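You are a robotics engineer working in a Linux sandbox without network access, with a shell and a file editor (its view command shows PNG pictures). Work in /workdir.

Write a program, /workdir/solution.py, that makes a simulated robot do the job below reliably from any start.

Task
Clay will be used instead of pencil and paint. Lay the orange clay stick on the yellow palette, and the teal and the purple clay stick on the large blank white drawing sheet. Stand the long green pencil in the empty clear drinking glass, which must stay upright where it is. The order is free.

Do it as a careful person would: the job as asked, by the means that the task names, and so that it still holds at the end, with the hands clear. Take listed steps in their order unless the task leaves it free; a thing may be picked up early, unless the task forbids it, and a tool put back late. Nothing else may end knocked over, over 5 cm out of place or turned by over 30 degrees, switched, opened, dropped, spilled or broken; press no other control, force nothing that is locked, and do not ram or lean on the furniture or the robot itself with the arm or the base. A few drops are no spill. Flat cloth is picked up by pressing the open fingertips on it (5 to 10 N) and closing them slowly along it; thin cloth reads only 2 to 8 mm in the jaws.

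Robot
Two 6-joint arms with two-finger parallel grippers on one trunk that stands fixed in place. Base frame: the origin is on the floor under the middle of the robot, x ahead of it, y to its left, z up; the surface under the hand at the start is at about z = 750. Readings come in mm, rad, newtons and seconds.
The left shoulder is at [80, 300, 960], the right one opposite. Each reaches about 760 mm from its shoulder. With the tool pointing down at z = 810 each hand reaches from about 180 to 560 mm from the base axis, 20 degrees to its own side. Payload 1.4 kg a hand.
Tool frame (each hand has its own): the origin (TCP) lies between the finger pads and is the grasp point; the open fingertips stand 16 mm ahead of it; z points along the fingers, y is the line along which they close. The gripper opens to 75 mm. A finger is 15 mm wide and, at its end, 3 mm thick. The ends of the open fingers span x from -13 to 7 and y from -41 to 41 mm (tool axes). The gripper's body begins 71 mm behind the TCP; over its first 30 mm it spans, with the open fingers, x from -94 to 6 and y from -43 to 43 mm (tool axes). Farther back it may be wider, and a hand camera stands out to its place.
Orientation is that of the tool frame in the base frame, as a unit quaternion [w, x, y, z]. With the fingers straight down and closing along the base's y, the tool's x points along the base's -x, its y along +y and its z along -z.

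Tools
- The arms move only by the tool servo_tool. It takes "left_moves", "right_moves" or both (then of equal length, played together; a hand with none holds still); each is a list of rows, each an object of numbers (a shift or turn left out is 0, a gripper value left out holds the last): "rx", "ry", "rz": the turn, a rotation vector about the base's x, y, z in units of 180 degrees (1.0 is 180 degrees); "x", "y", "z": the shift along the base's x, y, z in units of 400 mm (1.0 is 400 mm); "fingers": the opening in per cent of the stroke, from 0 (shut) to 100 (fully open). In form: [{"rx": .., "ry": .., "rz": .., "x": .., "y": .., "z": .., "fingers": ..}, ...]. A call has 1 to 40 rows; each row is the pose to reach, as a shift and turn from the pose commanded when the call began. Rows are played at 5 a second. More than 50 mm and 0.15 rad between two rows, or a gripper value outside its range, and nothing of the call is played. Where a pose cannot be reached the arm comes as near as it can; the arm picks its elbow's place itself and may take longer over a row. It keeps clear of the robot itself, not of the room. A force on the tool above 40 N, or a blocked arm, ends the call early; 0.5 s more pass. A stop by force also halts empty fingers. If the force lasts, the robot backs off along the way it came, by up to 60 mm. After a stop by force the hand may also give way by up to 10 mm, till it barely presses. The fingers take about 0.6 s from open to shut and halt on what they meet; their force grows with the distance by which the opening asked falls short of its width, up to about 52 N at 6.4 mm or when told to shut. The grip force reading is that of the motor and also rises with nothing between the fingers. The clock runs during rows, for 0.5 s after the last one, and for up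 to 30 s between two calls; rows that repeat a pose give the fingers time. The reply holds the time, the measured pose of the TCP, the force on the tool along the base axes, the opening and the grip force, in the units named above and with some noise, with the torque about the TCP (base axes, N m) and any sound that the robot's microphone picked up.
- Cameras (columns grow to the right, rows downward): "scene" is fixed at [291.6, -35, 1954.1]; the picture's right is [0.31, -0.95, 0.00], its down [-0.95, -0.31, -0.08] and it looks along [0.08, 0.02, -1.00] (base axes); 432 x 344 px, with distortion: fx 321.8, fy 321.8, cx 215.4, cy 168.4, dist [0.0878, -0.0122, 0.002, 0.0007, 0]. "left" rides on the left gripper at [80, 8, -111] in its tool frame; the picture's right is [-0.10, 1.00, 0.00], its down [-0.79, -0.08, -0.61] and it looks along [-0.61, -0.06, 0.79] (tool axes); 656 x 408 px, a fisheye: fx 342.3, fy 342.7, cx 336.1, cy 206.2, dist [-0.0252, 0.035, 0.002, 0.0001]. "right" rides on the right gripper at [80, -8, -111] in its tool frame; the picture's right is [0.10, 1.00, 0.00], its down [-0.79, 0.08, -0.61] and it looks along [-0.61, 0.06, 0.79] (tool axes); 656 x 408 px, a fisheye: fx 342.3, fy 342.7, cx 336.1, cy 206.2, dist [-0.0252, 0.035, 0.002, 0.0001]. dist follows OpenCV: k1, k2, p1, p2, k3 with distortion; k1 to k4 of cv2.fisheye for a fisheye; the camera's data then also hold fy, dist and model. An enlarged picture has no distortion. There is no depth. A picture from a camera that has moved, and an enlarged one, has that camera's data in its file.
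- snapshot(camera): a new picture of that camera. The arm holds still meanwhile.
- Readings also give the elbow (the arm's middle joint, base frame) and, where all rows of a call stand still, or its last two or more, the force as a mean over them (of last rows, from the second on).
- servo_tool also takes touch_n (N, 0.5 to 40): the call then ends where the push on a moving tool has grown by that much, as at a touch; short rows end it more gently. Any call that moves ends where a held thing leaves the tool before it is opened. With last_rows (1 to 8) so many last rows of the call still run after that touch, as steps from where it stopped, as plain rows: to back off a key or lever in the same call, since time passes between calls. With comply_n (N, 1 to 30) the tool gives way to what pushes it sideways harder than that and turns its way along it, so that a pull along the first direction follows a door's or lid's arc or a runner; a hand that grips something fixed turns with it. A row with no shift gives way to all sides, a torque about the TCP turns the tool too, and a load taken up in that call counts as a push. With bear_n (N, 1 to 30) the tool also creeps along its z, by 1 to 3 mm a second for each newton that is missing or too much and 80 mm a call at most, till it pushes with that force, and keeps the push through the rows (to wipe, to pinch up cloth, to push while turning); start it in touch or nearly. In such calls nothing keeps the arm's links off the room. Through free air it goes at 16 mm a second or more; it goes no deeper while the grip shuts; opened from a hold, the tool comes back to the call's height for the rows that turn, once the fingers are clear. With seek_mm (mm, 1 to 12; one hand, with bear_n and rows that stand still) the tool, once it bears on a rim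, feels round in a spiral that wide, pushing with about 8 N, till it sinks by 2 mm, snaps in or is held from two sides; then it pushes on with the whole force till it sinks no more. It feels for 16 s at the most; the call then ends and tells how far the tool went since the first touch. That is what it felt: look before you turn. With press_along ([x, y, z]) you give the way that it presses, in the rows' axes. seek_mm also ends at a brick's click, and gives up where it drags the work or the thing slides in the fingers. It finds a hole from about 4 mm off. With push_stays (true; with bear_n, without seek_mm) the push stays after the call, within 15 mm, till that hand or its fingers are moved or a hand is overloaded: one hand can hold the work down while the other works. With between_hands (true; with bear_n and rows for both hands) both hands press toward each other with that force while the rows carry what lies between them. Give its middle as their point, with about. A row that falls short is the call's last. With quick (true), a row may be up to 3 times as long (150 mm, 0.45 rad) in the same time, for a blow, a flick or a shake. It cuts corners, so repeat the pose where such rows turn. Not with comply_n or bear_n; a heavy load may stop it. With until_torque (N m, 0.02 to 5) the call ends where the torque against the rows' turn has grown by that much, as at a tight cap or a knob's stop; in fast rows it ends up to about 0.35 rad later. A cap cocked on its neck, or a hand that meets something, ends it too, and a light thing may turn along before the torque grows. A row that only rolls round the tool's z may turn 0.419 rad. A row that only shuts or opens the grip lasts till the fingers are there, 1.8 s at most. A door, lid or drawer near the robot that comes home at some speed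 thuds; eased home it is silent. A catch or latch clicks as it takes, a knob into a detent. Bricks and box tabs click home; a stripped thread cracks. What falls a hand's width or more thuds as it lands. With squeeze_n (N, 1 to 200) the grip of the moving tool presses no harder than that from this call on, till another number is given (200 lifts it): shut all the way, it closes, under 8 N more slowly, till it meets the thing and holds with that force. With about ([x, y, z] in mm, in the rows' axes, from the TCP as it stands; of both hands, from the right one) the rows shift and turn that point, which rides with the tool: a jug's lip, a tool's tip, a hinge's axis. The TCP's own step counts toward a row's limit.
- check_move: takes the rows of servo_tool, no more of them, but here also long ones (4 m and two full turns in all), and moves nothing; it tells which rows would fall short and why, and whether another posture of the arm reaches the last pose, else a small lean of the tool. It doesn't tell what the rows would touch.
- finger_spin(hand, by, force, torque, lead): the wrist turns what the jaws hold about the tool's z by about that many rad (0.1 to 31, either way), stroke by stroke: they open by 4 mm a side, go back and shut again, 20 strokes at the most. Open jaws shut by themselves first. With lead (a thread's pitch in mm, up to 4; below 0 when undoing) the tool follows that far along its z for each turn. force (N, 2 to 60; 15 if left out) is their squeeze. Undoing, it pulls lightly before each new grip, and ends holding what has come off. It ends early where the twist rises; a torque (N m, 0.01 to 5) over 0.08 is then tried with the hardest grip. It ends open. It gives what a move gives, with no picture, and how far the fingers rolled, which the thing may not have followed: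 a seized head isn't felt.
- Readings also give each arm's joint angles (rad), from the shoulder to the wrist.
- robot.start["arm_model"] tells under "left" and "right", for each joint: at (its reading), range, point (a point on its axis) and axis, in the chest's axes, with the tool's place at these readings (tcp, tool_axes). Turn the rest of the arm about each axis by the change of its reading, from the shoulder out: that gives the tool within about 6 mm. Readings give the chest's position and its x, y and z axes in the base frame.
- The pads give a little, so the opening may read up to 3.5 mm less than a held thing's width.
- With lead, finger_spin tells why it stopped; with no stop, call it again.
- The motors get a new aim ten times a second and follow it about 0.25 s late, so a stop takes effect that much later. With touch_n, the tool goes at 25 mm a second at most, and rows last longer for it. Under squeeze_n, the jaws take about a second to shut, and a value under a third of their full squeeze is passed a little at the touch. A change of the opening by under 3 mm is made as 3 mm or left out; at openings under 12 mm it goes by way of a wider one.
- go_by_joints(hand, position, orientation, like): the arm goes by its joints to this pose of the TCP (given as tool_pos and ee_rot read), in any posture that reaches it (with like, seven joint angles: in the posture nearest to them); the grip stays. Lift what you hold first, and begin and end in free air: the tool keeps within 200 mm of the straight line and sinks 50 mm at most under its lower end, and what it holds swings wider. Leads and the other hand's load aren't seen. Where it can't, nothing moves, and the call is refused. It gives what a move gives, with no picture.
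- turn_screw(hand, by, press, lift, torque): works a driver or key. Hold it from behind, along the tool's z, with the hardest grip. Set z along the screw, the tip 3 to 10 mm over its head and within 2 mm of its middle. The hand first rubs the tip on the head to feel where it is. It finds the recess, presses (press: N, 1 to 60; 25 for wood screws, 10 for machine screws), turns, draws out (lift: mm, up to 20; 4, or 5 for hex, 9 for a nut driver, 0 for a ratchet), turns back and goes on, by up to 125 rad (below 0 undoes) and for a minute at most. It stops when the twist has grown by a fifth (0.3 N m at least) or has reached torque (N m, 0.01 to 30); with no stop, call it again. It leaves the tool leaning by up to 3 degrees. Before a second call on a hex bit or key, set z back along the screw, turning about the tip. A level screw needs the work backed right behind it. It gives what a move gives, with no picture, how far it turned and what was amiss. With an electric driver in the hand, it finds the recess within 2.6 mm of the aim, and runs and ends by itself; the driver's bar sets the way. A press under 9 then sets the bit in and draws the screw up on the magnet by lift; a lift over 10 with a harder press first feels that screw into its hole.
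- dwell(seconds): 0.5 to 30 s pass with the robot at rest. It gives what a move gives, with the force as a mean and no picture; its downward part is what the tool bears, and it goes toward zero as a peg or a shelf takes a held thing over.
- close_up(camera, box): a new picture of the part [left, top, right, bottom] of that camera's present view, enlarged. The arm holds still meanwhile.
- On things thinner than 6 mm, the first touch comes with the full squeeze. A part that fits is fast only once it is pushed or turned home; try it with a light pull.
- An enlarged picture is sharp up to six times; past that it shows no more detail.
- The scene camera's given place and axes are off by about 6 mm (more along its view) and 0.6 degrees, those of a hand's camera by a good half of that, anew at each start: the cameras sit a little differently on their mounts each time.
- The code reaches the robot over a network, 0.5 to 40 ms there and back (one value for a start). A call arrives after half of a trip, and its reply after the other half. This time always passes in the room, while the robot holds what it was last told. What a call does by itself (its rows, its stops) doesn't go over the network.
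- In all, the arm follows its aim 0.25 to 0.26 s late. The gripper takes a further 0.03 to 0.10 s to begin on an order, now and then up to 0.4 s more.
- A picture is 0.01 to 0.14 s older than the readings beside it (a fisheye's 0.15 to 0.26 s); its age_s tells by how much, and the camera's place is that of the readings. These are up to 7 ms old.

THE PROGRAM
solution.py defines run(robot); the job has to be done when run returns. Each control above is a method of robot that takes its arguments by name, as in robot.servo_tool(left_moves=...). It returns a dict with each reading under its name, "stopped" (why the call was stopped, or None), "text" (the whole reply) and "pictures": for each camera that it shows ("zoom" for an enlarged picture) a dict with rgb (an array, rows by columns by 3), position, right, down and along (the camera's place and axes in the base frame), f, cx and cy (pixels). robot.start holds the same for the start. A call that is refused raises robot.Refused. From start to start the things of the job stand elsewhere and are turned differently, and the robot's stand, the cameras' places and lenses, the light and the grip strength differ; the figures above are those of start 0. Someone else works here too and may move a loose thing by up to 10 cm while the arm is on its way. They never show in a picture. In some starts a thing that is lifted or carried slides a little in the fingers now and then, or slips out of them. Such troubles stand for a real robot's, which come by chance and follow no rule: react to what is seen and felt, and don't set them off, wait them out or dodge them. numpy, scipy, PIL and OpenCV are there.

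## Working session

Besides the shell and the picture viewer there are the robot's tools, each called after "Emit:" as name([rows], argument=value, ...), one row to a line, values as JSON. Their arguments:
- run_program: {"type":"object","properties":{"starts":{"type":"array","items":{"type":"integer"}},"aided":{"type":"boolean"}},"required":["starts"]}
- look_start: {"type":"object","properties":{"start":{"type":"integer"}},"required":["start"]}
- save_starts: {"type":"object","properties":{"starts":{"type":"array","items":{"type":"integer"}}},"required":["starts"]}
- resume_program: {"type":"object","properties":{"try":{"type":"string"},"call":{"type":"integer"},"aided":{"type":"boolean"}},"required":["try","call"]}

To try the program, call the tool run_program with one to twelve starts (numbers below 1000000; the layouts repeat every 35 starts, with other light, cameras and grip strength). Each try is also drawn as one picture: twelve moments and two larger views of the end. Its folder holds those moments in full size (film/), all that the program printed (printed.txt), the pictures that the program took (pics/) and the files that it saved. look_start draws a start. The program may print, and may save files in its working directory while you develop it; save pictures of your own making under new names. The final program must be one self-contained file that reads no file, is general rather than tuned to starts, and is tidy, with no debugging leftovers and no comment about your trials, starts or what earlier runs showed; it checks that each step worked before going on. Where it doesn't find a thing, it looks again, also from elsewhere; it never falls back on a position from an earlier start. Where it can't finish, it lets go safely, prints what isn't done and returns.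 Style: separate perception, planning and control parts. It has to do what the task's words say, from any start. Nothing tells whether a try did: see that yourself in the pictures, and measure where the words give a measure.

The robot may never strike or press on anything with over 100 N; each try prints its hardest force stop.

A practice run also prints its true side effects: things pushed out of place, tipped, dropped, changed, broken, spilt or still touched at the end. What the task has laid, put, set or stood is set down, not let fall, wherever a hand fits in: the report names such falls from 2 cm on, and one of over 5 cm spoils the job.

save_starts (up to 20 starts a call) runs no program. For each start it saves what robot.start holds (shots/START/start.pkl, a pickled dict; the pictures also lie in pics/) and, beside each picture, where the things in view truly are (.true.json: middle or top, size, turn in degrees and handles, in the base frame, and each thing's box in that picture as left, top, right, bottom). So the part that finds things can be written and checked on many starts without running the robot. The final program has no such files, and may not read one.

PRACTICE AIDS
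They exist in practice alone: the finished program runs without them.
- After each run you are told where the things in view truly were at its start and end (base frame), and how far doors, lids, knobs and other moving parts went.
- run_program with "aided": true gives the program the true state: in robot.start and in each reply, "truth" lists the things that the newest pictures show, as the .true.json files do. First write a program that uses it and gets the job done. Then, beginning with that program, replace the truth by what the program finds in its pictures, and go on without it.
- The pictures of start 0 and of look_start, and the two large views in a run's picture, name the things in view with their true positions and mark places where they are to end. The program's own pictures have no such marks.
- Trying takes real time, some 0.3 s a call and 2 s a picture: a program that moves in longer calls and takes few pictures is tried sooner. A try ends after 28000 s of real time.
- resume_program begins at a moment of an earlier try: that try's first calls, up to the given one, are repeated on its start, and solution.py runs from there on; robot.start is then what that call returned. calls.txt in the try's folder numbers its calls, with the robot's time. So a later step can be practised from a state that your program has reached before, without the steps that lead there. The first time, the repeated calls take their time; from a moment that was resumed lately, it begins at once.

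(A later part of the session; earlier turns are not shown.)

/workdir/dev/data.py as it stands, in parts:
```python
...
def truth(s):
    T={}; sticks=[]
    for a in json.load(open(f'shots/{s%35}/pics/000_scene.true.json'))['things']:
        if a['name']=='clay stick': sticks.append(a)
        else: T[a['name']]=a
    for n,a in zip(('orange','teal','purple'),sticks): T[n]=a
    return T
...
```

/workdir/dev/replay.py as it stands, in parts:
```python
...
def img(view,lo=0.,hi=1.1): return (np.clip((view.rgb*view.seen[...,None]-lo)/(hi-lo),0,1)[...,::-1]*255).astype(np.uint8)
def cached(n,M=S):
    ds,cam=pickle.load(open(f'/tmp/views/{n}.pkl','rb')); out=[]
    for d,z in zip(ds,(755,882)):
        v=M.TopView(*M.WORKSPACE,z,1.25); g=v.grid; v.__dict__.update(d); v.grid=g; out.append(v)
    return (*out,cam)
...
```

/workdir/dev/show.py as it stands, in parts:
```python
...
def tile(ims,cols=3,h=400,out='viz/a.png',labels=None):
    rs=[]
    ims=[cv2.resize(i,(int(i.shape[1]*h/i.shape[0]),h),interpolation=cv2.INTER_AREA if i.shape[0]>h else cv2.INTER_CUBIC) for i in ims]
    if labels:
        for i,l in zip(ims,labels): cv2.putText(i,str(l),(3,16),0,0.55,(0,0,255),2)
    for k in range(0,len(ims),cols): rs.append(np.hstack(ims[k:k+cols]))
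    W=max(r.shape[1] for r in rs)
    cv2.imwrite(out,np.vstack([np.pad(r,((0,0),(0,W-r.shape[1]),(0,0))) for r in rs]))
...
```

```bash
cd /workdir && cat dev/tr.py dev/pics.py dev/build.sh dev/hook.py 2>/dev/null; ls dev
```

```text
import sys,re,glob
d=sorted(glob.glob('runs/*'+sys.argv[1]))[-1]; a,b=(int(sys.argv[2]),int(sys.argv[3])) if len(sys.argv)>3 else (0,9999); dots=len(sys.argv)>4
for l in open(d+'/trace.txt'):
    l=l.rstrip()
    m=re.match(r'\s*(\d+) ',l)
    if m and not a<=int(m[1])<=b: continue
    if not dots and re.match(r'\s*\d+ +(\.\(|settle|open|rise|check_glass\(\) = $|stand_clear|fetch|set_down)',l): continue
    l=re.sub(r'sight\(\w+, Pick\(.*?surf([\d.]+)\)\) = Pick\(.*?(Bar.*?\].*?\]).*',r'sight@\1 = \2',l)
    print(l.replace(', ',',')[:200])
"""pictures of a run by call index (as in trace.txt)"""
import glob,pickle,cv2,numpy as np,sys
def run(suffix):
    d=sorted(glob.glob('/workdir/runs/*'+suffix))[-1]; L=pickle.load(open(d+'/log.pkl','rb'))
    fs=[f for f in sorted(glob.glob(d+'/pics/*.png'),key=lambda f:int(f.split('/')[-1].split('_')[0])) if not f.split('/')[-1].startswith('000')]
    idx=[i for i,l in enumerate(L) if l[2]['pictures']]; assert len(idx)==len(fs),(len(idx),len(fs))
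    def pic(i):
        p=dict(list(L[i][2]['pictures'].values())[0]); p['rgb']=cv2.imread(fs[idx.index(i)])[...,::-1].copy(); return p
    def state(i): return next(l[2] for l in L[i::-1] if l[0]=='servo_tool')
    return L,pic,state
if __name__=='__main__':
    from show import tile
    ims=[];lab=[]
    for a in sys.argv[3:]:
        s,ii=a.split(':'); L,pic,_=run(s)
        for i in ii.split(','): ims.append(pic(int(i))['rgb'][...,::-1].copy()); lab.append(f'{s[-7:]}:{i}')
    tile(ims,int(sys.argv[1]),int(sys.argv[2]),labels=lab)
#!/bin/sh
cd /workdir; cat src/*.py > solution.py; [ "$1" = dev ] && cat dev/hook.py >> solution.py; python -c "import solution" && wc -l solution.py; rm -rf __pycache__


# ---- dev hook (not in the final file)
import pickle as _pk, time as _tm, functools as _ft, traceback as _tb
_T=[]; _LOG=[]; _D=[0]
def _f(v):
    if isinstance(v,Pose):
        if v.p.ndim>1: return f"path->{_f(v[-1])}"
        z=v.R[:,2]; return f"P{np.round(v.p,1).tolist()}tilt{np.degrees(np.arccos(np.clip(-z[2],-1,1))):.0f}"
    if isinstance(v,Pick): g=v.grip; return f"Pick({v.colour},{v.hand},cost{v.cost:.1f},c{v.clearance:.0f},{_f(v.bar)},s{g.slide:.0f} p{np.degrees(g.pitch):.0f} r{np.degrees(g.roll):.0f} y{np.degrees(g.yaw):.0f} m{g.margin:.0f} surf{v.surface:.1f})"
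    if isinstance(v,Bar): return f"Bar{np.round(v.centre,1).tolist()}{np.round(v.axis,2).tolist()}"
    if isinstance(v,Vessel): return f"V{np.round(v.foot[:2],1).tolist()}"
    if isinstance(v,Hand): return v.name
    if isinstance(v,Goal): return f"Goal({v.cost:.1f},{_f(v.pose)})"
    if isinstance(v,Insertion): return f"Ins({v.cost:.1f} look{np.degrees(v.look.azimuth):.0f}{np.round(np.degrees(v.look.lean[:2]))} low{np.degrees(v.lower.azimuth):.0f}{np.round(np.degrees(v.lower.lean[:2]))})"
    if isinstance(v,Scene): return ' '.join([f"{k[:2]}{np.round(b.centre[:2]).tolist()}" for k,b in v.bars.items()]+[f"{k[:2]}{np.round(a.middle[:2]).tolist()}" for k,a in v.areas.items()]+[_f(v.glass),*map(_f,v.jugs),f"stands={v.pencil_stands}"])
    if isinstance(v,np.ndarray): return str(np.round(v,1).tolist()) if v.size<7 else f"arr{v.shape}"
    if isinstance(v,(float,np.floating)): return f"{v:.1f}"
    if v is None or isinstance(v,(str,int,bool,np.bool_)): return str(v)
    return type(v).__name__
def _say(s): _T.append(f"{len(_LOG):3} "+' '*_D[0]+s)
def _wrap(fn,name,after=None,skip=1):
    @_ft.wraps(fn)
    def w(*a,**k):
        _say(f"{name}({', '.join(map(_f,a[skip:]))})"); _D[0]+=1; n=len(_T)
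        try: r=fn(*a,**k)
        except Trouble as e: _say(f"!! {e}"); raise
        finally: _D[0]-=1
        s=(_f(r) if r is not None else '')+(' '+after(*a) if after else '')
        if len(_T)==n: _T[-1]+=' = '+s
        elif s: _say(f" = {s}")
        return r
    return w
for _c,_ns in ((Job,'travel stand_clear search_for_bar search_for_sheet overlook put_back sight check_glass recalibrate choose fetch set_down lay_stick stand_pencil wind_up nudge'),(Hand,'settle touch_down rise_to'),(Planner,'')):
    for _n in _ns.split():
        if hasattr(_c,_n): setattr(_c,_n,_wrap(getattr(_c,_n),_n))
Job.survey=_wrap(Job.survey,'survey',lambda j:_f(j.scene))
Job.measure_pencil=_wrap(Job.measure_pencil,'measure',lambda j,h:f"{_f(h.load)} low {_f(h.load.in_base(h.pose).at(93.5))} {_f(j.scene.glass)}")
Hand.grip=_wrap(Hand.grip,'grip',lambda h,l:f"gap {h.gap} F {h.link.readings[h.name+'_gripper_force']}")
Hand.set_opening=_wrap(Hand.set_opening,'open',lambda h,l:f"gap {h.gap}")
Hand.follow=_wrap(Hand.follow,'.',lambda h,p,*a:f"err{_f(h.pose.p-np.reshape(p.p,(-1,3))[-1])} at z{h.pose.p[2]} F{h.link.readings[h.name+'_wrist_force']} gap {h.gap}")
find_pencil_end=_wrap(find_pencil_end,'find_end')
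class _Proxy:
    def __init__(s,r): s._r=r; s.start=r.start; s.Refused=r.Refused
    def __getattr__(s,n):
        def call(**k):
            r=getattr(s._r,n)(**k); c={a:b for a,b in r.items() if a!='pictures'}
            c['pictures']={a:{x:y for x,y in p.items() if x!='rgb'} for a,p in (r.get('pictures') or {}).items()}
            _LOG.append((n,k,c)); return r
        return call
_run=run
def run(robot):
    t=_tm.time()
    try: _run(_Proxy(robot))
    except Exception: _T.append(_tb.format_exc()); print(_T[-1][-700:])
    finally:
        open('trace.txt','w').write('\n'.join(_T)); _pk.dump(_LOG,open('log.pkl','wb')); print(f"calls {len(_LOG)} real {_tm.time()-t:.0f}s")
build.sh
cache_views.py
cam.py
col.py
data.py
e2.py
e3.py
e4.py
ed.py
exp.py
fake.py
grid.py
hook.py
kin.py
lib.py
list.py
mont.py
pics.py
plate.py
replay.py
sat.py
show.py
t_fit.py
t_plan.py
t_route.py
t_scene.py
t_sheet.py
t_tight.py
t_touch.py
tr.py
```

```bash
cd /workdir && cat > /tmp/a.py <<'E'
import sys; sys.path[:0]=['/workdir','/workdir/dev']
from replay import *
from show import tile
ims=[];lab=[]
for n in (57,22,34,1,24,35,37,94):
    V,R,cam=cached(n)
    im=img(V)[::-1,::-1].copy()
    ims.append(im[60:560,100:1000]); lab.append(str(n))
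tile(ims,2,400,labels=lab)
E
python /tmp/a.py; cat dev/show.py dev/data.py dev/lib.py dev/ed.py; python -c "
import sys; sys.path.insert(0,'dev')
from data import *
T=truth(22)
for k,v in T.items(): print(k,{a:b for a,b in v.items() if a not in ('box','corners')})
"
```

```text
import sys, cv2, numpy as np
def tile(ims,cols=3,h=400,out='viz/a.png',labels=None):
    rs=[]
    ims=[cv2.resize(i,(int(i.shape[1]*h/i.shape[0]),h),interpolation=cv2.INTER_AREA if i.shape[0]>h else cv2.INTER_CUBIC) for i in ims]
    if labels:
        for i,l in zip(ims,labels): cv2.putText(i,str(l),(3,16),0,0.55,(0,0,255),2)
    for k in range(0,len(ims),cols): rs.append(np.hstack(ims[k:k+cols]))
    W=max(r.shape[1] for r in rs)
    cv2.imwrite(out,np.vstack([np.pad(r,((0,0),(0,W-r.shape[1]),(0,0))) for r in rs]))
if __name__=='__main__':
    cols=int(sys.argv[1]); h=int(sys.argv[2]); fs=sys.argv[3:]
    tile([cv2.imread(f) for f in fs],cols,h,labels=[f.split('/')[-1][:-4] for f in fs])
import pickle,json,glob,numpy as np
def truth(s):
    T={}; sticks=[]
    for a in json.load(open(f'shots/{s%35}/pics/000_scene.true.json'))['things']:
        if a['name']=='clay stick': sticks.append(a)
        else: T[a['name']]=a
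    for n,a in zip(('orange','teal','purple'),sticks): T[n]=a
    return T
def logs(pat='runs/005_start*'):
    for d in sorted(glob.glob(pat),key=lambda d:int(d.split('start')[1])):
        yield int(d.split('start')[1]),pickle.load(open(d+'/log.pkl','rb'))
import glob,types,sys
def load(patch=None):
    src=''.join(open(f).read() for f in sorted(glob.glob('/workdir/src/*.py')))
    for a,b in (patch or []):
        assert a in src,a
        src=src.replace(a,b)
    m=types.ModuleType('S'); sys.modules['S']=m; open('/tmp/S.py','w').write(src); exec(compile(src,'/tmp/S.py','exec'),m.__dict__); return m
def sub(f,*pairs):
    f='/workdir/src/'+f; s=open(f).read()
    for a,b in pairs:
        assert a in s,a
        s=s.replace(a,b)
    open(f,'w').write(s)
def cut(f,a,b,new):
    f='/workdir/src/'+f; s=open(f).read(); i=s.index(a); j=s.index(b,i) if b else len(s); open(f,'w').write(s[:i]+new+s[j:])
paint palette {'name': 'paint palette', 'centre': [389.0, 22.0, 756.0], 'size': [178.0, 214.0, 12.0], 'yaw': -76.0, 'tilt': 0, 'foot_top_z': [750.0, 762.0]}
drawing sheet {'name': 'drawing sheet', 'centre': [219.0, 410.0, 750.0], 'top_z': 750.0, 'own_corners': [[310.0, 568.0, 750.0], [101.0, 548.0, 750.0], [129.0, 252.0, 750.0], [338.0, 272.0, 750.0]], 'lies_open': 1.0}
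pencil {'name': 'pencil', 'centre': [473.0, 278.0, 753.0], 'size': [187.0, 8.0, 7.0], 'yaw': 172.0, 'tilt': 0, 'foot_top_z': [750.0, 757.0]}
water glass {'name': 'water glass', 'centre': [540.0, 379.0, 816.0], 'size': [62.0, 60.0, 132.0], 'yaw': 56.0, 'tilt': 0, 'foot_top_z': [750.0, 882.0]}
mobile phone {'name': 'mobile phone', 'centre': [324.0, 157.0, 754.0], 'size': [153.0, 71.0, 8.0], 'yaw': -173.0, 'tilt': 0, 'foot_top_z': [750.0, 758.0]}
phone power button {'name': 'phone power button', 'centre': [316.0, 121.0, 754.0], 'moves': 'slides', 'axis': [-0.12, 0.99, 0.0], 'now': -0.0, 'shut_open': [0.0, 1.0]}
sketch book {'name': 'sketch book', 'centre': [460.0, -548.0, 941.0], 'size': [130.0, 180.0, 14.0], 'yaw': 90.0, 'tilt': 0, 'foot_top_z': [934.0, 948.0]}
water jug {'name': 'water jug', 'centre': [703.0, 180.0, 815.0], 'size': [139.0, 90.0, 130.0], 'yaw': -140.0, 'tilt': 0, 'foot_top_z': [750.0, 880.0]}
paint box {'name': 'paint box', 'centre': [685.0, 355.0, 758.0], 'size': [165.0, 134.0, 16.0], 'yaw': 92.0, 'tilt': 0, 'foot_top_z': [750.0, 766.0]}
paper sheet {'name': 'paper sheet', 'centre': [580.0, 605.0, 750.0], 'top_z': 751.0, 'own_corners': [[704.0, 738.0, 750.0], [496.0, 767.0, 751.0], [455.0, 473.0, 750.0], [663.0, 444.0, 750.0]], 'lies_open': 1.0}
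pale paper sheet {'name': 'pale paper sheet', 'centre': [436.0, 685.0, 750.0], 'top_z': 751.0, 'own_corners': [[587.0, 786.0, 750.0], [391.0, 861.0, 750.0], [284.0, 584.0, 750.0], [480.0, 508.0, 750.0]], 'lies_open': 1.0}
orange {'name': 'clay stick', 'centre': [480.0, 240.0, 755.0], 'top_z': 759.0}
teal {'name': 'clay stick', 'centre': [400.0, 480.0, 755.0], 'top_z': 760.0}
purple {'name': 'clay stick', 'centre': [170.0, 610.0, 755.0], 'top_z': 759.0}
```

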